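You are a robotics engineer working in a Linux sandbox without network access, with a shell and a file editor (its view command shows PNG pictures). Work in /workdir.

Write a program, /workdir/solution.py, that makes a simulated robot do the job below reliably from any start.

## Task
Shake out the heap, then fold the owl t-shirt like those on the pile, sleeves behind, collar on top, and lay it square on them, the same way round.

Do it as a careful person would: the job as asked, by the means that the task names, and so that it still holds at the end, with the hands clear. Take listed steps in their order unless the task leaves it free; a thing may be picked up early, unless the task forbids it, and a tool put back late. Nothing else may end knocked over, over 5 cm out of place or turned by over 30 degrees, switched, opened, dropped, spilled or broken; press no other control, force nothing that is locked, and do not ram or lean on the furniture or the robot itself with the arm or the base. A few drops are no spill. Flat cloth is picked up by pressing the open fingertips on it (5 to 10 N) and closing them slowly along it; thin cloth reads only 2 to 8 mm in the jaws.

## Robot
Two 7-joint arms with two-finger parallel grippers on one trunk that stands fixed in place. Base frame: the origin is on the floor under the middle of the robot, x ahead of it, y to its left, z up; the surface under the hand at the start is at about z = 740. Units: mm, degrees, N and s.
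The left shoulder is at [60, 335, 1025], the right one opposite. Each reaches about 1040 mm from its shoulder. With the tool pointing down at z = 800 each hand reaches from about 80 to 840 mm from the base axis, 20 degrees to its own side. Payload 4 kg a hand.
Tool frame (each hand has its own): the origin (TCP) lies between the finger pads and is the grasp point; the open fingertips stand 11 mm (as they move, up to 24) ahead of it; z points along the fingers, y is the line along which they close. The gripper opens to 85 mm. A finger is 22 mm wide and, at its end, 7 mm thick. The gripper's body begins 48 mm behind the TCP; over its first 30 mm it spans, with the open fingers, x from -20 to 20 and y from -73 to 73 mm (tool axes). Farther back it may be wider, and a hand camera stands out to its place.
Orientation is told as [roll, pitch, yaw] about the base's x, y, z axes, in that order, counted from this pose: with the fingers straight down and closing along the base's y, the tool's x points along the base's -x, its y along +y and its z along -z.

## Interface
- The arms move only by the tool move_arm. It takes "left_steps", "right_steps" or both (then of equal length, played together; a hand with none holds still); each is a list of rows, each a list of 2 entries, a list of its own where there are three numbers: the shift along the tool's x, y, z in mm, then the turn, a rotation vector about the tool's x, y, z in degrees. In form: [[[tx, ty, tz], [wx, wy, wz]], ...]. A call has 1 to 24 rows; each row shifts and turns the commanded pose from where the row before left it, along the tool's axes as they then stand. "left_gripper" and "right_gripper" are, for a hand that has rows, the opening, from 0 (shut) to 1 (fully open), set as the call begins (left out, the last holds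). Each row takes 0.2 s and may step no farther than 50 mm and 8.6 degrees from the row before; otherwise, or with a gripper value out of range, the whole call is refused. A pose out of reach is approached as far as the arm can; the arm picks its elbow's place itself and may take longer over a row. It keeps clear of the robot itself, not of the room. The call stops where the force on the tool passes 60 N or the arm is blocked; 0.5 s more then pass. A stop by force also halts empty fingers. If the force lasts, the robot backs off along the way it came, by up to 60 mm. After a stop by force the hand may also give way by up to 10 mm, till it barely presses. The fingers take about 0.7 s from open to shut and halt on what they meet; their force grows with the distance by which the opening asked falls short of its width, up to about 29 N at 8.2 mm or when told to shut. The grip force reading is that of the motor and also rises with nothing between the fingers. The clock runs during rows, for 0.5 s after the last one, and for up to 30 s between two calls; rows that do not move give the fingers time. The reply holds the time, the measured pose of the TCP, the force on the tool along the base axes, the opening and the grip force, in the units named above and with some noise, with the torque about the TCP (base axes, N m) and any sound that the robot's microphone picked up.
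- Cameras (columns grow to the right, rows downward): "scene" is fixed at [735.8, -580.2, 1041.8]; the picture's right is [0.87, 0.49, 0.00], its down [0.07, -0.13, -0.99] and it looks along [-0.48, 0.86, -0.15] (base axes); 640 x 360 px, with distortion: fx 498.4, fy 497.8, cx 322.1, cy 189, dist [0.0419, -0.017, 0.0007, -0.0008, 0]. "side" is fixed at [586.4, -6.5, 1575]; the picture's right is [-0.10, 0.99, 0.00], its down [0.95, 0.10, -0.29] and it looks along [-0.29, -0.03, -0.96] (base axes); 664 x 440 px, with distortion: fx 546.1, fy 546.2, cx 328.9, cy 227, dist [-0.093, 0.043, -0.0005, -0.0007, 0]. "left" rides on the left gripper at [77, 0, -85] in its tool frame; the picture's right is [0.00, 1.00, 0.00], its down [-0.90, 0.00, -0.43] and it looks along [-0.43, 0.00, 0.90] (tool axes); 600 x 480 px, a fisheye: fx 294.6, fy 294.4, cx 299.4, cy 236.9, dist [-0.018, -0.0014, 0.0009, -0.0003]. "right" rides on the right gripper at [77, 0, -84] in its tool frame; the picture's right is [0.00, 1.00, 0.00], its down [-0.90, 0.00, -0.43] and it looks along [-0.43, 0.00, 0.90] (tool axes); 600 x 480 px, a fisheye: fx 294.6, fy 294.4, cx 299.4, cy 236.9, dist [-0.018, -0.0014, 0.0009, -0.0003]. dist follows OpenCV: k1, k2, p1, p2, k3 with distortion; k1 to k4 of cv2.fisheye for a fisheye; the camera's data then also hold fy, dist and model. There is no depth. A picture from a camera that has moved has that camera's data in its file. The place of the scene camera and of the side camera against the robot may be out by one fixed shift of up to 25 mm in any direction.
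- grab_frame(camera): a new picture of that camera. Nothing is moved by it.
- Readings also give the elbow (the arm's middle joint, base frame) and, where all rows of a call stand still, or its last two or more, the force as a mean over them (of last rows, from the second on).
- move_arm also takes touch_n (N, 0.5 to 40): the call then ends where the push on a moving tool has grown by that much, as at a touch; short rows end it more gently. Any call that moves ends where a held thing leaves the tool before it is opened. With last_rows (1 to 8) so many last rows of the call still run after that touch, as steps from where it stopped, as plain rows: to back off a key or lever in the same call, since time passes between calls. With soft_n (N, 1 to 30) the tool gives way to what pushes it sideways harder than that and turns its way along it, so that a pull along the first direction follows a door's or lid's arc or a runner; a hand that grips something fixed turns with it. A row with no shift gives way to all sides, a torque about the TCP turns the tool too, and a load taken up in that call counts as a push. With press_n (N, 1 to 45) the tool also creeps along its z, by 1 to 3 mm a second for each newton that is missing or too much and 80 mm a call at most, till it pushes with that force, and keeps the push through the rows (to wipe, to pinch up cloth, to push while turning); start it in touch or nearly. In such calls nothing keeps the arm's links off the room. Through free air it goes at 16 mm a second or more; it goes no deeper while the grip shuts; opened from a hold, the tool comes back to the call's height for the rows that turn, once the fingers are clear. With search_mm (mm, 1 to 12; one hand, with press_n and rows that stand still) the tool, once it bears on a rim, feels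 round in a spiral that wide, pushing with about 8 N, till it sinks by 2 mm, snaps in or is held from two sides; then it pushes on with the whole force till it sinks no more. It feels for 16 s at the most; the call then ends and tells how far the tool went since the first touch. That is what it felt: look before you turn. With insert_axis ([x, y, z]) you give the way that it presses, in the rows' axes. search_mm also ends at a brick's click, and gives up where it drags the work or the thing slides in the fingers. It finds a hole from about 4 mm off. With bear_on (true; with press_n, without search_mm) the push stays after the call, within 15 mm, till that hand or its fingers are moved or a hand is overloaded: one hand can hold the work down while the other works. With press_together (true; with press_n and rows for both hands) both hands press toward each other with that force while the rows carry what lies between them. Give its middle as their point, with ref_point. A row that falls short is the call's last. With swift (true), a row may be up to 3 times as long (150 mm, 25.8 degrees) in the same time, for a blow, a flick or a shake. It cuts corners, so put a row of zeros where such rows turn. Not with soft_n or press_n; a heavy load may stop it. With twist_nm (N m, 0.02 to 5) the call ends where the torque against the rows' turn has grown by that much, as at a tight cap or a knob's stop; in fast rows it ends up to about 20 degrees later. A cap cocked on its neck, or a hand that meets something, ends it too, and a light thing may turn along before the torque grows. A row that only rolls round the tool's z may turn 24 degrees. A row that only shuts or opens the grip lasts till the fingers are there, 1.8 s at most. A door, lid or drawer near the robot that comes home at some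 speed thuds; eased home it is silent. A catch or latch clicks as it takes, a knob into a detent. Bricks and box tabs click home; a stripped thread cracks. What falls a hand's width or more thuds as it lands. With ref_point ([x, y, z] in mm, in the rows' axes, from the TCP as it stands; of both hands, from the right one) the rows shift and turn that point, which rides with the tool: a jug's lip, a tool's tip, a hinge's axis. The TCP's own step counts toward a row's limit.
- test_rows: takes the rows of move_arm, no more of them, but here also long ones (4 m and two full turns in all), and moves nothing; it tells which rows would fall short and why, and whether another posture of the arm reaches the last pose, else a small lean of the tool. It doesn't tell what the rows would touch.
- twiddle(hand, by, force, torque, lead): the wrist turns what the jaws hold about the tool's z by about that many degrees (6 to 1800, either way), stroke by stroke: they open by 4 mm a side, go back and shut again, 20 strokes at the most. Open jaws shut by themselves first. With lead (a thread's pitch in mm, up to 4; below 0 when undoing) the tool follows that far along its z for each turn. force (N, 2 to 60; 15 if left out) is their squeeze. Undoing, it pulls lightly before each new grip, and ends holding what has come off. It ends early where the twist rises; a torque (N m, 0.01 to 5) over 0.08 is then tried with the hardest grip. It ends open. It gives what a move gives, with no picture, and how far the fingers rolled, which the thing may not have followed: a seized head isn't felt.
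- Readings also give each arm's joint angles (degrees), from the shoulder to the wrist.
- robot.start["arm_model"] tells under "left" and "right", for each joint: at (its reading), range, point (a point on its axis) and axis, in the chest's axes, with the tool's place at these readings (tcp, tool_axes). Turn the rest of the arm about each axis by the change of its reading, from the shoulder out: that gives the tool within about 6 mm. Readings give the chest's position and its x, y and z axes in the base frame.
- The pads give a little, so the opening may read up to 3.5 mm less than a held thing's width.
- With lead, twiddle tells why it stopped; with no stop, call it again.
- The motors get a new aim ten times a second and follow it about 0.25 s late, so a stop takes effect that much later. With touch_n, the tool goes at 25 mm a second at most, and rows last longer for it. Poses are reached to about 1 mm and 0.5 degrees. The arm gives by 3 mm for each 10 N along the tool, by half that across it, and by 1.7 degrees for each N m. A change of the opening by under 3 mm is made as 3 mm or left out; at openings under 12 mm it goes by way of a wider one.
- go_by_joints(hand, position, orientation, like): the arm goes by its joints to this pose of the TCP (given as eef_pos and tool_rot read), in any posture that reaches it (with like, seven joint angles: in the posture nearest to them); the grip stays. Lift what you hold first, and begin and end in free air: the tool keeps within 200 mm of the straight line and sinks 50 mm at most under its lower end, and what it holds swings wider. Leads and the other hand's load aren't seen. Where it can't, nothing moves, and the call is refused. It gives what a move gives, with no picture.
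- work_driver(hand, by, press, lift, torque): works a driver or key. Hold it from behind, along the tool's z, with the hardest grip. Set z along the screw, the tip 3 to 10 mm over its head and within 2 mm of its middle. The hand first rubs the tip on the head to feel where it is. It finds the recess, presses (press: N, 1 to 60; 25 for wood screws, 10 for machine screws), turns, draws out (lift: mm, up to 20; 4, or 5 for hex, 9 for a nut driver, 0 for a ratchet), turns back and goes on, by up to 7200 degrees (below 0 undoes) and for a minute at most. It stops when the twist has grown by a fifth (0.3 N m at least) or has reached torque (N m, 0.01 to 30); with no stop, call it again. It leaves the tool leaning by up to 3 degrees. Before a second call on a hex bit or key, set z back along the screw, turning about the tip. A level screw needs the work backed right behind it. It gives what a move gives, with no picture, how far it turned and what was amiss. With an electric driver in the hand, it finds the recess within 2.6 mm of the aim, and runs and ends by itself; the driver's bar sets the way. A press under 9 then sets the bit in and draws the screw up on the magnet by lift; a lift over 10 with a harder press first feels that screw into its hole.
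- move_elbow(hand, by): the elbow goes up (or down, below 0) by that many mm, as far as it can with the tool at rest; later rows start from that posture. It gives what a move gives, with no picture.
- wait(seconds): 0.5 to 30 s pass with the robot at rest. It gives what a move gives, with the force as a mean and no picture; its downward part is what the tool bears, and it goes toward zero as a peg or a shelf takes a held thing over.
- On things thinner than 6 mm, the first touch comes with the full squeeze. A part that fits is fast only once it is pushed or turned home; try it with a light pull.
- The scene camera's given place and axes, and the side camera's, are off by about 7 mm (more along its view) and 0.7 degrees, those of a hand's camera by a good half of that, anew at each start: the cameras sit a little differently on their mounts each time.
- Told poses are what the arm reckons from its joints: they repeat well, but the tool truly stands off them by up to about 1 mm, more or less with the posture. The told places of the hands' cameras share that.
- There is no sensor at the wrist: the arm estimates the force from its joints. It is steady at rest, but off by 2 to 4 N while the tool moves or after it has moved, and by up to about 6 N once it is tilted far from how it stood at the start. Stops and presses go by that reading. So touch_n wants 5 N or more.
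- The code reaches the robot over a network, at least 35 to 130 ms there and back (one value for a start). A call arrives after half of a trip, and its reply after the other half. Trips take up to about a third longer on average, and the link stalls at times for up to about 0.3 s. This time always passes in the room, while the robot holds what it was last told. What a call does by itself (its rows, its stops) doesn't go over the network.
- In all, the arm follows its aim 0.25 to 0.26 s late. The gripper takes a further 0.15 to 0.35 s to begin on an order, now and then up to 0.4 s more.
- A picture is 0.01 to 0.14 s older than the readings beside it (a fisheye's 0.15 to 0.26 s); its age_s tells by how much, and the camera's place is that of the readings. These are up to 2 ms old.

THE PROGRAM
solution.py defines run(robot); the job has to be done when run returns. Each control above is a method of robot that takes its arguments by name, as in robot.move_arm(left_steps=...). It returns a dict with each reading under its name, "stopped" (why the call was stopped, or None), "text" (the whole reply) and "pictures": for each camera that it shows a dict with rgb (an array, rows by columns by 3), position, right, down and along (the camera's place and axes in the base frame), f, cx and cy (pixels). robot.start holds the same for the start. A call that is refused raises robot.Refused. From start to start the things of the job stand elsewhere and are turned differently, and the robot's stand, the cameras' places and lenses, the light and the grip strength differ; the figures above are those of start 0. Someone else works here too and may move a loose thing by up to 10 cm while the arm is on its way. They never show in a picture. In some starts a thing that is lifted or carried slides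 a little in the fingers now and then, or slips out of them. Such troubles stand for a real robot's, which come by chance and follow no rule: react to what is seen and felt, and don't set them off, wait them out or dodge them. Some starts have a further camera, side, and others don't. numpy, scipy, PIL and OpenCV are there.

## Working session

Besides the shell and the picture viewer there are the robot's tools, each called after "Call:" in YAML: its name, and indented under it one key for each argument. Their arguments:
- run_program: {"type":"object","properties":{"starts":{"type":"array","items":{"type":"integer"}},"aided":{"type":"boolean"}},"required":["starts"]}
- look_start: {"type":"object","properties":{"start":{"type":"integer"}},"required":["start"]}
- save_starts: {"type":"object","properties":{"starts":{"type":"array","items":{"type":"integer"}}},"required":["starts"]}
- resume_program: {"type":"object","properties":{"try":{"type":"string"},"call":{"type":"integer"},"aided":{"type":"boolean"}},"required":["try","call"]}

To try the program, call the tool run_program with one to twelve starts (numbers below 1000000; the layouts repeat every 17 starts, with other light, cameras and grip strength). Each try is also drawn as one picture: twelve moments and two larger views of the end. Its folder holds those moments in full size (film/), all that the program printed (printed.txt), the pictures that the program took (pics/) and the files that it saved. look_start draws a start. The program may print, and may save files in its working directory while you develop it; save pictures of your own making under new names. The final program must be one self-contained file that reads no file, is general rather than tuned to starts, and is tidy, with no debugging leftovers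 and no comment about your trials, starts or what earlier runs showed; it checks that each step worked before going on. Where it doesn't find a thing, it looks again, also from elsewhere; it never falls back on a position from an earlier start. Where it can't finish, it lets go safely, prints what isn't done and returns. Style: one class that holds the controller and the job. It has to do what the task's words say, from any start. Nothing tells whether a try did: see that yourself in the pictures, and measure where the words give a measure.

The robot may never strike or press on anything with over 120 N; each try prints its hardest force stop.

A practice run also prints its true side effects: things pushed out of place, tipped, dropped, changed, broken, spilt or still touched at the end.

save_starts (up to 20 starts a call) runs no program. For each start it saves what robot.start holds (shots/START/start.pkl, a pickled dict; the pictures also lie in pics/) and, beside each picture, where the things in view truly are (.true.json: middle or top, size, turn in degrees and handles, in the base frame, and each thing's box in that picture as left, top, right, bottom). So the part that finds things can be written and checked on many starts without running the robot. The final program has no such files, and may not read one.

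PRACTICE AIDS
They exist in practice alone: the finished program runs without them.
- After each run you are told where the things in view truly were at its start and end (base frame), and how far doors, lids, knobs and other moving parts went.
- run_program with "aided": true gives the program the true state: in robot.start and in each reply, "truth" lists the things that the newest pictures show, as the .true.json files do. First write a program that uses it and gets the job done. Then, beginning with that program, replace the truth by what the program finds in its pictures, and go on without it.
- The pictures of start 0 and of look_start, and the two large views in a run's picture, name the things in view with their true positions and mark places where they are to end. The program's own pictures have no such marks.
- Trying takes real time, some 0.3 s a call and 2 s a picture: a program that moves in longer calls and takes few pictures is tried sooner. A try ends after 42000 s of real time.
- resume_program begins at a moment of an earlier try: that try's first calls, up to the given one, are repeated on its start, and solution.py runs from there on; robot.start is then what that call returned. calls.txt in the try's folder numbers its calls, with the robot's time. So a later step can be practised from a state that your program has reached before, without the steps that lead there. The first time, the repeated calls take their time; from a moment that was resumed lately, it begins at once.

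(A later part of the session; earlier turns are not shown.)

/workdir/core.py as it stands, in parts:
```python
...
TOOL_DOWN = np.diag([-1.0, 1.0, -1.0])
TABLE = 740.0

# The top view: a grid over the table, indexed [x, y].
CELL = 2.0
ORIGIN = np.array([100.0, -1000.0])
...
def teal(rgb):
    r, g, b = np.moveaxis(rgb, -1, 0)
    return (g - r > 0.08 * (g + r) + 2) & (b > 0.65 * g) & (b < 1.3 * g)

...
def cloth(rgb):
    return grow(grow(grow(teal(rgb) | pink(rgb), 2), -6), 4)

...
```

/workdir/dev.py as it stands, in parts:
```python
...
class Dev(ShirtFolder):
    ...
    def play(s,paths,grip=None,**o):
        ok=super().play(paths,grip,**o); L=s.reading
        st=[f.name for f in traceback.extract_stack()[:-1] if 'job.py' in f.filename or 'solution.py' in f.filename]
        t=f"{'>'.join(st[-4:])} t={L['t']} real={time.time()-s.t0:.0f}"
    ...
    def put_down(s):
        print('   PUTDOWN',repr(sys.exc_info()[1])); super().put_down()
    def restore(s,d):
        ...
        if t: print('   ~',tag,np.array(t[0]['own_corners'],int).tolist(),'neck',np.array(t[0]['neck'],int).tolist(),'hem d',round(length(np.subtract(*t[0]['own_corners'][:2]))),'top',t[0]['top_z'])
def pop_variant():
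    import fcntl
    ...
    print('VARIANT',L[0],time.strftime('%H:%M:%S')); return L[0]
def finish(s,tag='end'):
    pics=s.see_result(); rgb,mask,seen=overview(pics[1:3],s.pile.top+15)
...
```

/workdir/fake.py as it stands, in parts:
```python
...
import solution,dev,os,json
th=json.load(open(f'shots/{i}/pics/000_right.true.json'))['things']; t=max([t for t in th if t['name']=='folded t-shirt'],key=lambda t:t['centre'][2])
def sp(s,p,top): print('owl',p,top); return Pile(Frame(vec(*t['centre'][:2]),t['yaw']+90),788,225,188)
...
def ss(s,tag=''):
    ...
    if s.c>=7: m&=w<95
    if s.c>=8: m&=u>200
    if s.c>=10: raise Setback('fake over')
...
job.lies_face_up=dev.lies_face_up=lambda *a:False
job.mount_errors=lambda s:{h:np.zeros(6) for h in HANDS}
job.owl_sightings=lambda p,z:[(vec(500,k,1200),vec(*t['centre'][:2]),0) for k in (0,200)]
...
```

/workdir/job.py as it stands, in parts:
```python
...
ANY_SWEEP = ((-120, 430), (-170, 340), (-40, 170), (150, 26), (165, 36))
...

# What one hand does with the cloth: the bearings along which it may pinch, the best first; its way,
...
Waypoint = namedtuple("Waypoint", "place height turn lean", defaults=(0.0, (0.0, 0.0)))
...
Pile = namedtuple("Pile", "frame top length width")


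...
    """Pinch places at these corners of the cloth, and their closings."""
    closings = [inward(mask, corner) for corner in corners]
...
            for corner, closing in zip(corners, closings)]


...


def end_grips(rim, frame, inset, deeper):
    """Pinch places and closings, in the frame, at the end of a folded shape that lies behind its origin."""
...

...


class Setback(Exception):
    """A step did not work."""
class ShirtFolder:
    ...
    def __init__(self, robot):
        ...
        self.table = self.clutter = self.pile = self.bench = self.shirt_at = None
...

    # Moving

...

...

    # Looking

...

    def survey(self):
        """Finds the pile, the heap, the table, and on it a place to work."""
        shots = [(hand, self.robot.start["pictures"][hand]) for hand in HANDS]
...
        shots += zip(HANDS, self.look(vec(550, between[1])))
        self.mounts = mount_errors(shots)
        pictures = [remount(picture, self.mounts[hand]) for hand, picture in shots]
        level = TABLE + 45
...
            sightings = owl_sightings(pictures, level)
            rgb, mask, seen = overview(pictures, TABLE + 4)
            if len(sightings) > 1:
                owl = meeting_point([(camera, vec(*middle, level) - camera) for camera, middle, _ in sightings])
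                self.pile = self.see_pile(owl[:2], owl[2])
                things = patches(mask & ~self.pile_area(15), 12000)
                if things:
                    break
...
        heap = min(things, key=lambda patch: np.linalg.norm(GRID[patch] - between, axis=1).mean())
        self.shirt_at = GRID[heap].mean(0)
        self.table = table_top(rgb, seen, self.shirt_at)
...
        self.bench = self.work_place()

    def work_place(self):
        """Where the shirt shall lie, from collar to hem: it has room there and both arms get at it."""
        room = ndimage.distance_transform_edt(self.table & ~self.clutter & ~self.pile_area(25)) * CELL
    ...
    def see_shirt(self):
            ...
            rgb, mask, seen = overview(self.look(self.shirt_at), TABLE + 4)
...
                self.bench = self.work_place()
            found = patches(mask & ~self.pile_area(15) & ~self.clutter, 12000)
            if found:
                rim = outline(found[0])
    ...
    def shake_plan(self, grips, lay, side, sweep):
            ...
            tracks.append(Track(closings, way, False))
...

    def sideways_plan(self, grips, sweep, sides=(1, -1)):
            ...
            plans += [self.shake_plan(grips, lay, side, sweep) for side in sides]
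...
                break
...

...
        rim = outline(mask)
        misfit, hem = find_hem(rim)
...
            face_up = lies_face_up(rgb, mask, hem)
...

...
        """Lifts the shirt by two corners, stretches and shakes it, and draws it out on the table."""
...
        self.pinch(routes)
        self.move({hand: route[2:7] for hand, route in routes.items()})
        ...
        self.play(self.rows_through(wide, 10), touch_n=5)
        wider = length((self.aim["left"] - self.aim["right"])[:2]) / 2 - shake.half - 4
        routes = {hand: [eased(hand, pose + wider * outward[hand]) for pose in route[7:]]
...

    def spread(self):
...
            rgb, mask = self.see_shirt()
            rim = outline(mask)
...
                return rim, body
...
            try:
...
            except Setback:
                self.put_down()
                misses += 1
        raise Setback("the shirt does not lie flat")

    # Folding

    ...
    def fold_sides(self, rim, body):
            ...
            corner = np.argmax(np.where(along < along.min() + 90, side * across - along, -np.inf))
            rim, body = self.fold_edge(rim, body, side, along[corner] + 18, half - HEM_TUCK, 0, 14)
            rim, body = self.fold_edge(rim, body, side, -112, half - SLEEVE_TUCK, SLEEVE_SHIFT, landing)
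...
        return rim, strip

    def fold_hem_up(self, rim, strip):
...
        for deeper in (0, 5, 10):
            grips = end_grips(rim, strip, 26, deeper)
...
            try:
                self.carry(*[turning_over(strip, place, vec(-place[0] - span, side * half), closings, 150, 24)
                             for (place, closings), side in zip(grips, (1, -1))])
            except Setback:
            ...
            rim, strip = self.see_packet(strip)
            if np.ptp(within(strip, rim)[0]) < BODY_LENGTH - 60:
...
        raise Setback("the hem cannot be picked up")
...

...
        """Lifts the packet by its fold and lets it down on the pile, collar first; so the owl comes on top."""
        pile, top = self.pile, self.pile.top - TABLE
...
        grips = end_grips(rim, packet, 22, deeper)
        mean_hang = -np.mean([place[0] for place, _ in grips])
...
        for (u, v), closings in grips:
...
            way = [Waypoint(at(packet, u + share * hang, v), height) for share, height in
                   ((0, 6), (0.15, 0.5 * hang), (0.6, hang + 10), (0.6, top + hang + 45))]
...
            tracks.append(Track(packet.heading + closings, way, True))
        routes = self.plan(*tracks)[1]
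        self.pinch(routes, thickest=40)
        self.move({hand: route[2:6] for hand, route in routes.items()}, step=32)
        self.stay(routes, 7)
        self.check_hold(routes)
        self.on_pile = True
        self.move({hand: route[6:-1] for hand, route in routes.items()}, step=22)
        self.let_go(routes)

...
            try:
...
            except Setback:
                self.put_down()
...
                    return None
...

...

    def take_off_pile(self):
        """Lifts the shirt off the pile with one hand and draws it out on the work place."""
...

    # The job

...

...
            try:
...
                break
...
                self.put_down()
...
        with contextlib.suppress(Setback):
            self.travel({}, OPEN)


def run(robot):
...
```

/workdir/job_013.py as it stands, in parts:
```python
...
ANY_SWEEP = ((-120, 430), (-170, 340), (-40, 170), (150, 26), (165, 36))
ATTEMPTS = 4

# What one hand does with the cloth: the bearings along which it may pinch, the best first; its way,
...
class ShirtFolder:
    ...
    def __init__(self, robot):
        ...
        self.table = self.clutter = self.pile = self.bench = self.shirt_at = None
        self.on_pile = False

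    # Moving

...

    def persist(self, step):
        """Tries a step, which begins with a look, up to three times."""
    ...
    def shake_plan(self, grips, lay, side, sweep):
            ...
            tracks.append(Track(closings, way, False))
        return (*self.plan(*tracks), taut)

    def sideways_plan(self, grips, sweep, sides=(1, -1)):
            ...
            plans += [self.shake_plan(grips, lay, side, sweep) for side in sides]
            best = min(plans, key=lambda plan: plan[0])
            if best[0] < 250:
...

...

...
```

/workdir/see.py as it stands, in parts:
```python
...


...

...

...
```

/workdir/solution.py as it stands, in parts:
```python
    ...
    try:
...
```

```bash
cd /workdir && grep -c "def overhangs" see.py && python - <<'E'
s=open('job.py').read()
def rep(old,new,cnt=1):
    global s
    assert s.count(old)>=1,old
    s=s.replace(old,new) if cnt==0 else s.replace(old,new,cnt)
def between(a,b): return s[s.index(a):s.index(b)]

rep('ATTEMPTS = 4\n','''# The side creases lie this far inside the pile's edges; the sleeves are drawn this far towards the collar.
HEM_TUCK, SLEEVE_TUCK, SLEEVE_SHIFT = 27.0, 5.0, 32.0
# Lifting the packet by its fold moves that fold towards the hem, so it is first made this much too short.
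FOLD_CREEP = 27.0
# The fingers lean this much (degrees) while the collar comes down this far short of the pile's far edge.
LAY_LEAN, LAY_SHORT = 35.0, 8.0
# A plan that costs more than this asks too much of the arms.
AWKWARD = 500.0
ATTEMPTS, SHAKES = 5, 16
''')
rep('Pile = namedtuple','Shake = namedtuple("Shake", "cost routes half sweep")\nPile = namedtuple')
rep(between('def corner_grips(','def end_grips('),'''def corner_grips(mask, corners, deeper):
    """Pinch places at these corners of the cloth, and their closings."""
    closings = [inward(mask, corner) for corner in corners]
    return [(corner + (PINCH_DEPTH + deeper) * unit(closing), closing + vec(0, -22, 22, -45, 45, -60, 60))
            for corner, closing in zip(corners, closings)]


def hem_grips(rim, hem, deeper):
    """Pinch places at the hem's corners, and their closings."""
    return [(corner + vec(12 + deeper, -side * (8 + deeper)) @ axes(hem.heading),
             hem.heading - side * vec(90, 70, 50, 30, 10)) for corner, side in zip(hem_corners(rim, hem), (1, -1))]


''')
rep('''class Setback(Exception):''','''def easy_shake(shakes, skip):
    """The first of these shakes that the arms do with ease, after skipping so many such; else the easiest."""
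    weighed = []
    for shake in shakes:
        weighed.append(shake)
        if sum(other.cost < AWKWARD for other in weighed) > skip:
            return shake
    return min(weighed, key=lambda other: other.cost)


class Setback(Exception):''')
rep('''        self.on_pile = False

    # Moving''','''        self.on_pile = self.last_attempt = False

    # Moving''')
rep(between('    def persist(','    # Looking'),'''    def demand(self, fine, flaw):
        """A flaw in the fold calls for a new beginning, as long as there is an attempt left."""
        if not (fine or self.last_attempt):
            raise Setback(flaw)

''')
rep(between('    def survey(','    def work_place('),'''    def survey(self):
        """Finds the pile, the heap, the table, and on it a place to work."""
        shots = [(hand, self.robot.start["pictures"][hand]) for hand in HANDS]
        between = np.mean([picture["position"][:2] for _, picture in shots], 0)
        shots += zip(HANDS, self.look(vec(550, between[1])))
        self.mounts = mount_errors(shots)
        pictures = [remount(picture, self.mounts[hand]) for hand, picture in shots]
        level = TABLE + 45
        for aside in (-200, 200, -450, 450, None):
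            sightings = owl_sightings(pictures, level)
            rgb, mask, seen = overview(pictures, TABLE + 4)
            things = patches(mask, 12000)
            if len(sightings) > 1:
                owl = meeting_point([(camera, vec(*middle, level) - camera) for camera, middle, _ in sightings])
                self.pile = self.see_pile(owl[:2], owl[2])
                things = patches(mask & ~self.pile_area(15), 12000)
                if things:
                    break
            if aside is None:
                raise Setback("the heap and the pile are not both to be seen")
            pictures += self.look(sightings[0][1] if len(sightings) == 1 else vec(550, between[1] + aside))
        heap = min(things, key=lambda patch: np.linalg.norm(GRID[patch] - between, axis=1).mean())
        self.shirt_at = GRID[heap].mean(0)
        self.table = table_top(rgb, seen, self.shirt_at)
        self.clutter = grow(np.any(things, 0) & ~heap, 20)
        self.bench = self.work_place()

'''.replace("            things = patches(mask, 12000)\n",""))
rep('''            found = patches(mask & ~self.pile_area(15) & ~self.clutter, 12000)
''','''            if np.sum(self.pile_area(-15) & seen & ~np.any(patches(mask, 1000), 0)) * CELL ** 2 > 4000:
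                self.pile = self.see_pile(self.pile.frame.origin, self.pile.top)
                self.bench = self.work_place()
            found = patches(mask & ~self.pile_area(15) & ~self.clutter, 12000)
''')
rep('return (*self.plan(*tracks), taut)','return Shake(*self.plan(*tracks), taut, sweep)')
rep('''best = min(plans, key=lambda plan: plan[0])
            if best[0] < 250:''','''best = min(plans, key=lambda shake: shake.cost)
            if best.cost < AWKWARD / 2:''')
rep('''    def shake_out(self, routes, planned_half):
        """Lifts the shirt by two corners, stretches and shakes it, and draws it out on the table."""
''','''    def shakes(self, rgb, mask, done, deeper):
        """Ways to shake the shirt as it lies after the shakes that are done, the most useful first."""
        rim = outline(mask)
        misfit, hem = find_hem(rim)
        if misfit < 45:
            face_up = lies_face_up(rgb, mask, hem)
            if face_up or done[-2:] == [HEM_SWEEP] * 2:
                grips, side = corner_grips(mask, cuffs(rim, hem), deeper), -1 if face_up else 1
                yield self.shake_plan(grips, Frame(at(self.bench, -20), self.bench.heading + 180), side, ANY_SWEEP)
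                yield self.sideways_plan(grips, ANY_SWEEP, (side,))
            yield self.shake_plan(hem_grips(rim, hem, deeper), self.bench, -1, HEM_SWEEP)
            yield self.sideways_plan(hem_grips(rim, hem, deeper), HEM_SWEEP, (-1,))
        for pair in (farthest_pair, neighbouring_pair)[::-1 if len(done) % 2 else 1]:
            yield self.sideways_plan(corner_grips(mask, pair(rim), deeper), ANY_SWEEP)

    def shake_out(self, shake):
        """Lifts the shirt by two corners, stretches and shakes it, and draws it out on the table."""
        routes = shake.routes
''')
rep('/ 2 - planned_half - 4','/ 2 - shake.half - 4')
rep(between('    def spread(','    # Folding'),'''    def spread(self):
        """Shakes the shirt till it lies flat on its front; gives its outline, and its frame from the collar on."""
        done, misses = [], 0
        for _ in range(SHAKES):
            rgb, mask = self.see_shirt()
            rim = outline(mask)
            body = flat_body(rim, 10 + 2 * max(0, len(done) - 6))
            if (body and abs(wrap(body.heading - self.bench.heading + 180)) < 30
                    and not lies_face_up(rgb, mask, body)):
                return rim, body
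            shake = easy_shake(self.shakes(rgb, mask, done, 5 * (misses % 3)), misses // 2)
            try:
                self.shake_out(shake)
                done, misses = done + [shake.sweep], 0
            except Setback:
                self.put_down()
                misses += 1
        raise Setback("the shirt does not lie flat")

''')
rep('half - self.V[0]','half - HEM_TUCK'); rep('half - self.V[1], self.V[2]','half - SLEEVE_TUCK, SLEEVE_SHIFT')
rep('''        return rim, centred(rim, body, np.arange(-280, -50, 20))
    V = (19, 4, 26)
''','''        strip = centred(rim, body, np.arange(-280, -50, 20))
        self.demand(np.abs(within(strip, rim)[1]).max() < half + 16, "something sticks out of the side folds")
        self.demand(length(strip.origin - body.origin) < 16, "the collar is not in the middle")
        return rim, strip
''')
rep('''            half = (grips[0][0][1] - grips[1][0][1]) / 2
''','''            half, span = (grips[0][0][1] - grips[1][0][1]) / 2, 2 * (self.pile.length - FOLD_CREEP) + 40
''')
rep('''turning_over(strip, place, vec(-place[0] - 2 * self.pile.length - 40, side * half),
                                          closings, 150, 24) for (place, closings), side in zip(grips, (1, -1))])''','''turning_over(strip, place, vec(-place[0] - span, side * half), closings, 150, 24)
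                             for (place, closings), side in zip(grips, (1, -1))])''')
rep('''"""Folds the strip in half; gives the packet's outline and frame."""''','''"""Folds the strip in half; gives the packet's frame."""''')
rep('''BODY_LENGTH - 60:
                return rim, strip''','''BODY_LENGTH - 60:
                return strip''')
s=s[:s.index('    def lay_on_pile(')]+'''    def lay_on_pile(self, rim, packet, deeper):
        """Lifts the packet by its fold and lets it down on the pile, collar first; so the owl comes on top."""
        pile, top = self.pile, self.pile.top - TABLE
        turn = wrap(pile.frame.heading - packet.heading + 180)
        grips = end_grips(rim, packet, 22, deeper)
        mean_hang = -np.mean([place[0] for place, _ in grips])
        lean, tracks = LAY_LEAN * unit(pile.frame.heading), []
        for (u, v), closings in grips:
            hang, end = -u, u + mean_hang / 2 + 21
            collar = pile.length / 2 - LAY_SHORT - 0.6 * LAY_LEAN
            way = [Waypoint(at(packet, u + share * hang, v), height) for share, height in
                   ((0, 6), (0.15, 0.5 * hang), (0.6, hang + 10), (0.6, top + hang + 45))]
            way += [Waypoint(at(pile.frame, along, -v), top + height, turn, share * lean) for along, height, share in
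                    ((collar, hang + 45, 1), (collar, hang + 5, 1), (collar - 22, hang - 35, 1),
                     (end + 0.5 * hang - 12, 0.55 * hang, 0.6), (end + 30, 50, 0), (end, 22, 0), (end - 45, 26, 0))]
            tracks.append(Track(packet.heading + closings, way, True))
        routes = self.plan(*tracks)[1]
        self.pinch(routes, thickest=40)
        self.move({hand: route[2:6] for hand, route in routes.items()}, step=32)
        self.stay(routes, 7)
        self.check_hold(routes)
        self.on_pile = True
        self.move({hand: route[6:-1] for hand, route in routes.items()}, step=22)
        self.let_go(routes)

    def stack(self, packet):
        """Looks at the pile and the packet afresh, and lays the one on the other."""
        for deeper in (0, 4, 8):
            self.pile = self.see_pile(self.pile.frame.origin, self.pile.top)
            rim, packet = self.see_packet(packet)
            along, across = within(packet, rim)
            self.demand(abs(np.ptp(along) + FOLD_CREEP - self.pile.length - 4) < 22
                        and np.abs(across).max() < self.pile.width / 2 + 20, "the fold is not of the pile's size")
            try:
                return self.lay_on_pile(rim, packet, deeper)
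            except Setback:
                self.put_down()
                if self.on_pile:
                    return None
        raise Setback("the folded shirt cannot be picked up")

    def see_result(self):
        """Pictures from over the pile's two sides and from beyond them."""
        return [picture for aside in (80, -80) for picture in self.look(at(self.pile.frame, -20, aside))]

    def check_result(self, pictures):
        """The owl has to lie open, higher than the pile's and in line with it, and nothing may stand out."""
        pile, level = self.pile, self.pile.top + 30
        sightings = [owl for owl in owl_sightings(pictures, level) if length(owl[1] - pile.frame.origin) < 120]
        if len(sightings) < 2:
            raise Setback("the owl does not show on top")
        owl = meeting_point([(camera, vec(*middle, level) - camera) for camera, middle, _ in sightings])
        self.on_pile = owl[2] > pile.top + 12
        if not self.on_pile:
            raise Setback("the shirt does not lie on the pile")
        along, across = within(pile.frame, owl[:2])
        askew = np.mean([wrap(heading - pile.frame.heading) for _, _, heading in sightings])
        if abs(along + 28) > 30 or abs(across) > 17 or abs(askew) > 10:
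            raise Setback("the shirt does not lie square on the pile")
        over_pile, out_of_line = overhangs(pictures, pile)
        if over_pile.max() > 23 or out_of_line.max() > 13:
            raise Setback("a part of the shirt sticks out")

'''+s[s.index('    def take_off_pile('):]+'''
    # The job

    def attempt(self):
        if self.bench is None:
            self.survey()
        if self.on_pile:
            self.take_off_pile()
        rim, body = self.spread()
        rim, strip = self.fold_sides(rim, body)
        self.stack(self.fold_hem_up(rim, strip))
        self.check_result(self.see_result())

    def do_job(self):
        """Folds the shirt afresh till it lies neatly on the pile, and takes the hands away."""
        for number in range(1, ATTEMPTS + 1):
            self.last_attempt = number == ATTEMPTS
            try:
                self.attempt()
                print("Done: the shirt lies folded on the pile.")
                break
            except (Setback, ValueError, TypeError) as trouble:  # The last two: an outline that fits no shirt.
                self.put_down()
                print(f"Not done: {trouble}." if self.last_attempt else f"Beginning again: {trouble}.")
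        with contextlib.suppress(Setback):
            self.travel({}, OPEN)


def run(robot):
    ShirtFolder(robot).do_job()
'''
open('job.py','w').write(s)
s=open('see.py').read()
rep('''        mask = next(patch for patch in patches(overview([picture], pile.top + 15)[1], 20000) if patch[cells(side.origin)])
''','''        near = np.linalg.norm(GRID - side.origin, axis=-1) < 220
        mask = max(patches(overview([picture], pile.top + 15)[1] & near, 1000), key=np.sum)
''')
rep('def lies_face_up(rgb, mask, hem):','def lies_face_up(rgb, mask, frame):')
rep('along = within(hem, GRID)[0]\n    return belly','along = within(frame, GRID)[0]\n    return belly')
open('see.py','w').write(s)
E
python t16.py 013 | head -4
```

```text
1
013_start18/end.p [ 7. 21.  5. 30.] [ 4.  6.  2. 10.]
013_start19/end.p [ 5. 11. 18.  8.] [4. 1. 1. 6.]
013_start20/end.p [14. 23.  6. 19.] [2. 3. 3. 9.]
013_start22/end.p [ 9. 20.  7.  1.] [7. 4. 2. 4.]
```

```bash
cd /workdir && python - <<'E'
s=open('dev.py').read()
s=s[:s.index('def finish(')]
s=s.replace("def pop_variant():",'''    def survey(s):
        super().survey(); s.note('pile',*s.pile,'bench',s.bench)
    def fold_sides(s,rim,body):
        s.widths('flat',rim,body); return super().fold_sides(rim,body)
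    def fold_hem_up(s,rim,strip):
        s.widths('strip',rim,strip); s.note('widest',np.abs(within(strip,rim)[1]).max()); return super().fold_hem_up(rim,strip)
    def demand(s,fine,flaw):
        if not fine: s.note('FLAW',flaw)
        super().demand(fine,flaw)
    def lay_on_pile(s,rim,pk,deeper):
        s.widths('packet',rim,pk,(-170,-130,-90,-50)); s.note('pile',*s.pile,'bench',s.bench); super().lay_on_pile(rim,pk,deeper)
    def check_result(s,pics):
        import pickle
        s.k=getattr(s,'k',0)+1; tag='end' if s.k==1 else f'end{s.k}'
        rgb,mask,seen=overview(pics[1:3],s.pile.top+15)
        s.snap(rgb,tag,s.pile.frame.origin,[at(s.pile.frame,a*114,b*94) for a in (1,-1) for b in (1,-1)])
        T=[t for t in s.truth or [] if t['name'].startswith('owl')]; f=lambda p:np.round(within(s.pile.frame,np.array(p)[...,:2]).T).astype(int).tolist()
        for t in T: print('   END hem',f(t['own_corners'][:2]),'cuffs',f(t['own_corners'][2:]),'neck',f(t['neck']),t['neck'][2],'box',f(t['corners']),'top',t['top_z'])
        pickle.dump((pics,s.pile,s.truth),open(f'{tag}.pkl','wb'))
        S=owl_sightings(pics,s.pile.top+30)
        if len(S)>1:
            o=meeting_point([(c,vec(*m,s.pile.top+30)-c) for c,m,_ in S]); s.note('END owl',within(s.pile.frame,o[:2]),o[2]-s.pile.top,np.mean([wrap(x[2]-s.pile.frame.heading) for x in S]),*np.round(overhangs(pics,s.pile)))
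        super().check_result(pics)
def pop_variant():''')
s=s.replace("print('   PUTDOWN',repr(sys.exc_info()[1])); super().put_down()","e=sys.exc_info()[1]; print('   PUTDOWN',repr(e),'' if isinstance(e,Setback) else traceback.format_exc()); super().put_down()")
open('dev.py','w').write(s)
open('solution.py','w').write('''import sys; sys.path.insert(0,'/workdir')
from dev import *
import job
def run(robot):
    exec(pop_variant(),vars(job)); job.ATTEMPTS=2
    Dev(robot).do_job()
    print('\\n'*3+' '*3000)
''')
E
echo "pass" > queue.txt; python fake.py 4 2>&1 | grep -v "^[a-z_>]* t=" | cut -c1-200 | head -50
cat > t17.py <<'E'
import glob,pickle,json,sys
from job import *
for n in sorted(int(d.split('/')[1]) for d in glob.glob('shots/*')):
    st=pickle.load(open(f'shots/{n}/start.pkl','rb'))
    th=sum([json.load(open(f))['things'] for f in glob.glob(f'shots/{n}/pics/*.true.json')],[])
    t=max([t for t in th if t['name']=='folded t-shirt'],key=lambda t:t['centre'][2]); F=Frame(vec(*t['centre'][:2]),t['yaw']+90)
    o=[t for t in th if t['name'].startswith('owl')][0]
    P=[st['pictures'][h] for h in HANDS]; b=np.mean([p['position'][:2] for p in P],0)
    rgb,mask,seen=overview(P,744); u,v=within(F,GRID)
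    T=patches(mask&~((abs(u)<130)&(abs(v)<110)),12000)
    r=sorted((round(np.linalg.norm(GRID[p]-b,axis=1).mean()),round(length(GRID[p].mean(0)-o['centre'][:2]))) for p in T)
    if not r or r[0][1]>40 or (len(r)>1 and r[1][0]-r[0][0]<150): print(n,n%17,r)
E
python t17.py
```

```text
VARIANT pass 23:51:12
owl [633. -27.] 784.9999999999998
owl [633. -27.] 784.9999999999998
owl [633. -27.] 784.9999999999998
owl [633. -27.] 784.9999999999998
owl [633. -27.] 784.9999999999998
   PUTDOWN Setback('the heap and the pile are not both to be seen') 
Beginning again: the heap and the pile are not both to be seen.
owl [633. -27.] 784.9999999999998
owl [633. -27.] 784.9999999999998
owl [633. -27.] 784.9999999999998
owl [633. -27.] 784.9999999999998
owl [633. -27.] 784.9999999999998
   PUTDOWN Setback('the heap and the pile are not both to be seen') 
Not done: the heap and the pile are not both to be seen.



                                                                                                                                                                                                        
4 4 []
23 6 [(240, 407), (315, 6), (537, 752)]
900001 4 []
900018 4 []
900035 4 [(346, 42)]
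```

```bash
cd /workdir && cat > t18.py <<'E'
import glob,pickle,json,sys
from job import *
from cam import load
T=[]
for fs in (sorted(glob.glob('shots/23/pics/000_[lr]*.png')),sorted(f for f in glob.glob('runs/013_start23/pics/*.png') if 'left' in f or 'right' in f)[:4]):
    P=[load(f[:-4]) for f in fs]; rgb,mask,seen=overview(P,744); im=rgb.astype(np.uint8)[:,:,::-1].copy()
    cv2.drawContours(im,cv2.findContours(mask.astype(np.uint8),0,1)[0],-1,(0,0,255),1); T.append(im[::-1,::-1][100:,100:900]); print([p['position'] for p in P])
cv2.imwrite('view/a.png',np.hstack(T))
E
python t18.py
```

```text
[array([ 404.3,  508.6, 1177.6]), array([ 299.6,    8.9, 1169.7])]
[array([ 404.3,  508.6, 1177.6]), array([ 299.6,    8.9, 1169.7]), array([ 559.2,  447. , 1258. ]), array([ 588.3,   70.6, 1255.4])]
```

View /workdir/view/a.png

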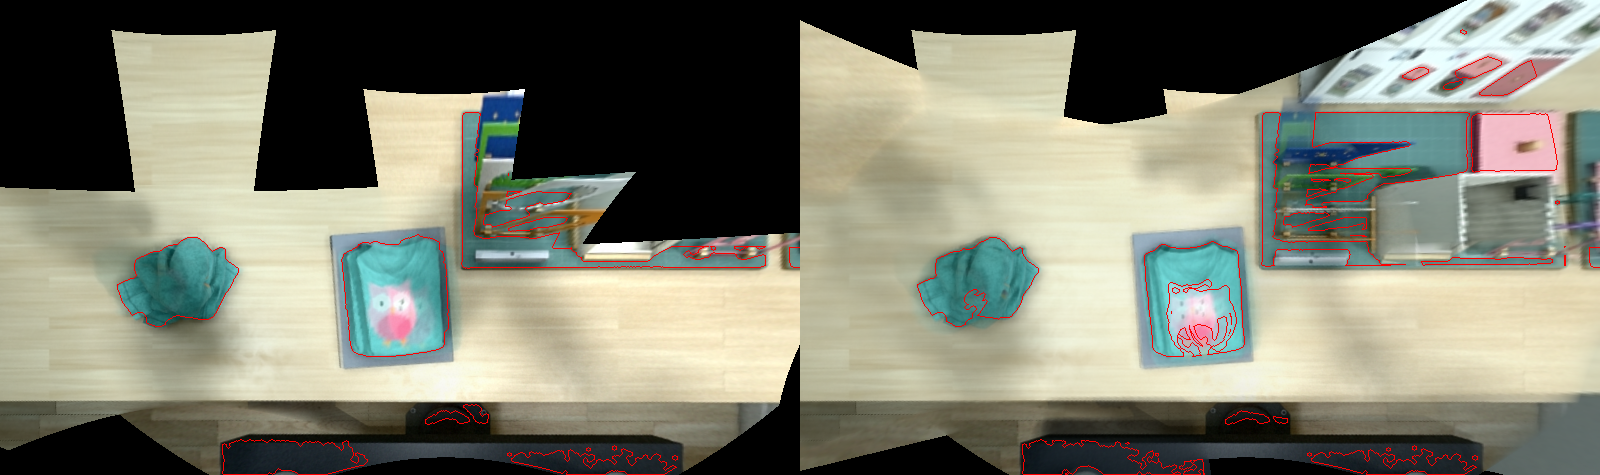

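```bash
cd /workdir && python - <<'E'
s=open('core.py').read()
s=s.replace("(g - r > 0.08 * (g + r) + 2)","(g - r > 0.07 * (g + r) + 6)")
s=s.replace("    return grow(grow(grow(teal(rgb) | pink(rgb), 2), -6), 4)","    return grow(grow(ndimage.binary_fill_holes(grow(teal(rgb) | pink(rgb), 2)), -6), 4)")
open('core.py','w').write(s)
s=open('job.py').read()
s=s.replace("seen & ~np.any(patches(mask, 1000), 0))","seen & ~mask)")
old=s[s.index("                things = patches(mask & ~self.pile_area(15), 12000)\n"):s.index("        self.clutter = grow(")]
new='''                self.table = table_top(rgb, seen, self.pile.frame.origin)
                things = patches(mask & self.table & ~self.pile_area(15), 12000)
                if things:
                    break
            if aside is None:
                raise Setback("the heap and the pile are not both to be seen")
            pictures += self.look(sightings[0][1] if len(sightings) == 1 else vec(550, between[1] + aside))
        heap = min(things, key=lambda patch: np.linalg.norm(GRID[patch] - between, axis=1).mean())
        self.shirt_at = GRID[heap].mean(0)
        self.table = table_top(rgb, seen, self.shirt_at)
'''
# keep the table found from the heap; the trunk is excluded by colour and by distance instead
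new=new.replace("                self.table = table_top(rgb, seen, self.pile.frame.origin)\n","").replace("mask & self.table & ~self.pile_area(15)","mask & (GRID[..., 0] > TRUNK) & ~self.pile_area(15)")
s=s.replace(old,new)
open('job.py','w').write(s)
s=open('core.py').read()
s=s.replace("TABLE = 740.0\n","TABLE = 740.0\n# Seen from above, the robot's own trunk reaches this far ahead.\nTRUNK = 200.0\n")
open('core.py','w').write(s)
E
python t17.py; python t16.py 013 | head -10; python t12.py | awk '/vis 1 \[\]/'
cat > t19.py <<'E'
import glob,re
from job import *
from cam import load
T=[]
for d in sorted(glob.glob('runs/013_start*')):
    fs=sorted(f for f in glob.glob(d+'/pics/*.png') if 'left' in f or 'right' in f)[:4]
    P=[load(f[:-4]) for f in fs]; rgb,mask,seen=overview(P,744); im=rgb.astype(np.uint8)[:,:,::-1].copy()
    cv2.drawContours(im,cv2.findContours(mask.astype(np.uint8),1,1)[0],-1,(0,0,255),2); T.append(cv2.resize(im[::-1,::-1][100:,50:1050],None,fx=.5,fy=.5,interpolation=cv2.INTER_AREA))
cv2.imwrite('view/a.png',np.vstack([np.hstack(T[i:i+3]) for i in range(0,12,3)]))
E
python t19.py
```

```text
4 4 []
900001 4 []
900018 4 []
900035 4 [(346, 42)]
013_start18/end.p [ 7. 21.  4. 30.] [ 4.  6.  2. 10.]
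013_start19/end.p [ 5. 10. 18.  9.] [4. 1. 1. 6.]
013_start20/end.p [14. 23.  6. 19.] [ 2.  3.  3. 10.]
013_start22/end.p [ 9. 19.  4. -1.] [7. 4. 2. 2.]
013_start24/end.p [ 8. 15. -2.  9.] [4. 3. 1. 1.]
013_start25/end.p [ 8. 11. 12. 14.] [4. 3. 3. 1.]
013_start26/end.p [ 8. 10. 16. 27.] [6. 1. 5. 7.]
013_start28/end.p [11. 16.  7.  5.] [5. 3. 3. 2.]
013_start30/end.p [ 8.  8. 10.  8.] [5. 1. 2. 1.]
013_start32/end.p [ 7. 22.  8. 11.] [2. 6. 2. 4.]
```

View /workdir/view/a.png

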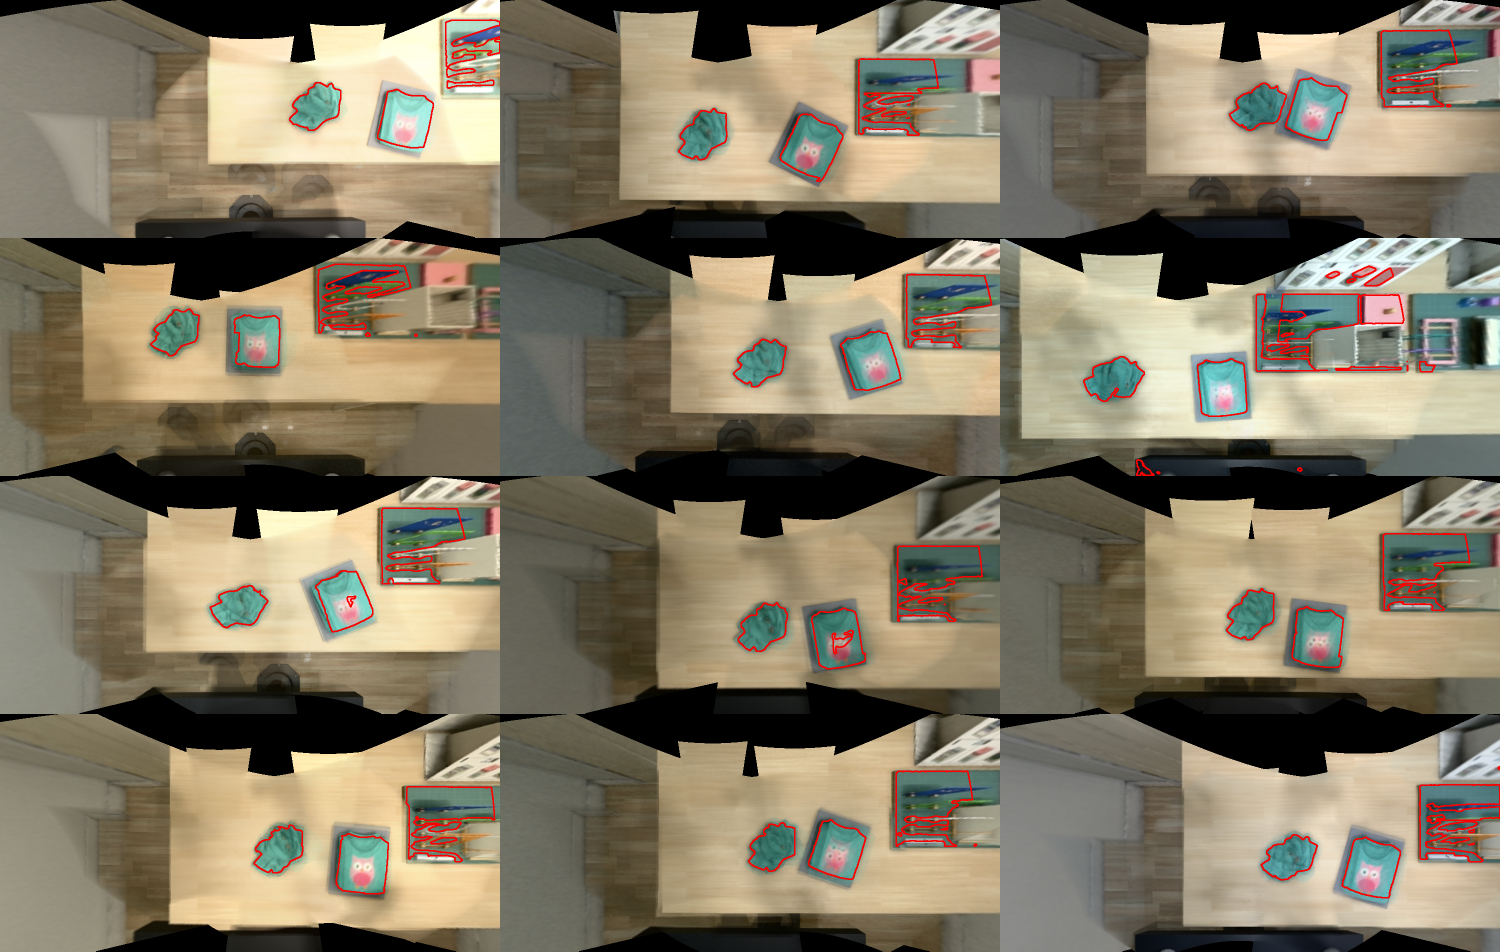

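```bash
cd /workdir && sed -i 's/0.07 \* (g + r) + 6/0.07 * (g + r) + 4/; s/TRUNK = 200.0/TRUNK = 180.0/' core.py && python - <<'E'
s=open('job.py').read()
s=s.replace("mask & (GRID[..., 0] > TRUNK) & ~self.pile_area(15)","mask & ~self.pile_area(15)")
open('job.py','w').write(s)
s=open('see.py').read()
s=s.replace('''    return rgb, seen & np.all([cloth(colours) | (weight <= 0.08) for colours, weight in views], 0), seen
''','''    agreed = np.all([cloth(colours) | (weight <= 0.08) for colours, weight in views], 0)
    return rgb, seen & agreed & (GRID[..., 0] > TRUNK), seen
''')
open('see.py','w').write(s)
E
cat > t20.py <<'E'
import glob,re,pickle,json
from job import *
from cam import load
for d in sorted(glob.glob('runs/013_start*')):
    n=int(d.split('start')[1])
    fs=sorted(f for f in glob.glob(d+'/pics/*.png') if 'left' in f or 'right' in f)
    class S(ShirtFolder):
        k=2
        def look(s,p):
            s.k+=2; return [remount(load(f[:-4]),s.mounts['left' if 'left' in f else 'right']) for f in fs[s.k-2:s.k]]
    class R: start=pickle.load(open(f'shots/{n}/start.pkl','rb'))
    th=sum([json.load(open(f))['things'] for f in glob.glob(f'shots/{n}/pics/*.true.json')],[])
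    t=max([t for t in th if t['name']=='folded t-shirt'],key=lambda t:t['centre'][2]); F=Frame(vec(*t['centre'][:2]),t['yaw']+90)
    s=S(R); s.survey(); p=s.pile
    print(n,np.round(within(F,p.frame.origin)),round(wrap(p.frame.heading-F.heading),1),np.round(p[1:]),s.bench,np.round(s.shirt_at))
E
python t20.py; python t17.py
sed -i 's/^job.mount_errors/job.ShirtFolder.check_result=lambda s,p:None\njob.mount_errors/' fake.py; echo "pass" > queue.txt; python fake.py 1 2>&1 | grep -v "^[a-z_>]* t=" | cut -c1-200 | head -40
```

```text
18 [-3. -0.] 0.3 [783. 225. 186.] Frame(origin=array([650., -90.], dtype=float32), heading=np.float64(0.0)) [ 622. -269.]
19 [-1.  4.] -0.1 [782. 232. 192.] Frame(origin=array([510., 160.], dtype=float32), heading=np.float64(-10.0)) [511. 182.]
20 [0. 2.] -0.2 [778. 232. 193.] Frame(origin=array([610., 130.], dtype=float32), heading=np.float64(-10.0)) [619. -37.]
21 [-2.  3.] -0.2 [783. 227. 190.] Frame(origin=array([650., 330.], dtype=float32), heading=np.float64(-10.0)) [673. 292.]
22 [-1.  3.] -0.1 [780. 232. 194.] Frame(origin=array([600.,   0.], dtype=float32), heading=np.float64(0.0)) [550. -47.]
23 [3. 2.] 0.3 [778. 237. 197.] Frame(origin=array([510., 460.], dtype=float32), heading=np.float64(-10.0)) [484. 541.]
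24 [-3.  4.] -0.3 [785. 230. 193.] Frame(origin=array([600.,  30.], dtype=float32), heading=np.float64(0.0)) [525.  40.]
25 [-1.  1.] 1.1 [779. 233. 193.] Frame(origin=array([470.,  40.], dtype=float32), heading=np.float64(0.0)) [445. -55.]
26 [-2.  2.] -0.5 [784. 231. 191.] Frame(origin=array([510., 120.], dtype=float32), heading=np.float64(0.0)) [495.  -9.]
28 [-0.  1.] 0.4 [782. 232. 193.] Frame(origin=array([460.,   0.], dtype=float32), heading=np.float64(0.0)) [ 507. -122.]
30 [-1.  2.] 0.2 [781. 231. 193.] Frame(origin=array([500.,  70.], dtype=float32), heading=np.float64(0.0)) [517. -95.]
32 [-2.  1.] 1.2 [782. 233. 193.] Frame(origin=array([460.,   0.], dtype=float32), heading=np.float64(0.0)) [ 475. -164.]
4 4 []
900001 4 []
900018 4 []
900035 4 [(346, 42)]
VARIANT pass 23:53:13
owl [ 564. -610.] 785.0000000000078
   # pile ([564.0, -610.0], -12.0) 788 225 188 bench ([650.0, -90.0], 0.0)
   plan cost 46 cpu 0.4 {'right': [694, -359, 742, 222, 0, 0], 'left': [553, -179, 742, 41, 2, 1]}
   plan cost 37 cpu 0.3 {'right': [694, -359, 742, 222, 0, 0], 'left': [553, -179, 742, 221, 2, 1]}
   plan cost 325 cpu 0.3 {'right': [461, -255, 742, 90, 0, 0], 'left': [759, -257, 752, 90, 0, -60]}
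   # flat ([439.0, -90.0], -179.8) [159, 159, 158, 208, 188] [-157, -159, -160, -210, -185] len 426 collar [0.0, 0.0]
   plan cost 47 cpu 0.1 {'right': [844, 58, 748, 180, 36, 0]}
   plan cost 0 cpu 0.1 {'left': [550, 110, 742, 180, 0, 0]}
   plan cost 29 cpu 0.1 {'right': [846, -238, 746, 180, 22, 0]}
   plan cost 0 cpu 0.1 {'right': [551, -288, 742, 180, 0, 0]}
   # strip ([439.0, -90.0], -180.0) [78, 78, 94, 94, 94] [-80, -80, -94, -94, -94] len 426 collar [-0.0, 0.1]
   # widest 94.1
   plan cost 121 cpu 0.2 {'right': [852, -155, 746, 225, 16, 16], 'left': [852, -23, 748, 135, 23, -23]}
owl [ 564. -610.] 788
   # FLAW the fold is not of the pile's size
   PUTDOWN Setback("the fold is not of the pile's size") 
Beginning again: the fold is not of the pile's size.
   PUTDOWN Setback('fake over') 
Not done: fake over.



                                                                                                                                                                                                        
```

```bash
cd /workdir && sed -i 's/if s.c>=8: m&=u>200/if s.c>=8: m\&=u>224/' fake.py && for L in 1 4 6; do echo "pass" > queue.txt; python fake.py $L 2>&1 | grep -v "^[a-z_>]* t=" | cut -c1-150 | grep "cost\|one\|Trace\|Error" | tail -3; done
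python - <<'E'
A='pass';B='LAY_SHORT=16;SLEEVE_TUCK=8';C='FOLD_CREEP=19'
open('/workdir/queue.txt','w').write('\n'.join([A,B,C,A,B,A,B,C,A,B,C,A]+[A]*12))
E
```

```text
   plan cost 121 cpu 0.2 {'right': [852, -155, 746, 225, 16, 16], 'left': [852, -23, 748, 135, 23, -23]}
   plan cost 337 cpu 0.3 {'right': [628, -162, 746, 248, 0, 0], 'left': [628, -18, 756, 90, 0, -60]}
Done: the shirt lies folded on the pile.
Not done: the heap and the pile are not both to be seen.
   plan cost 44 cpu 0.2 {'right': [742, -223, 742, 110, 0, 0], 'left': [697, -99, 747, 110, 9, -24]}
   plan cost 58 cpu 0.3 {'right': [534, -305, 751, 110, -9, 24], 'left': [485, -170, 746, 110, 0, 0]}
Done: the shirt lies folded on the pile.
```

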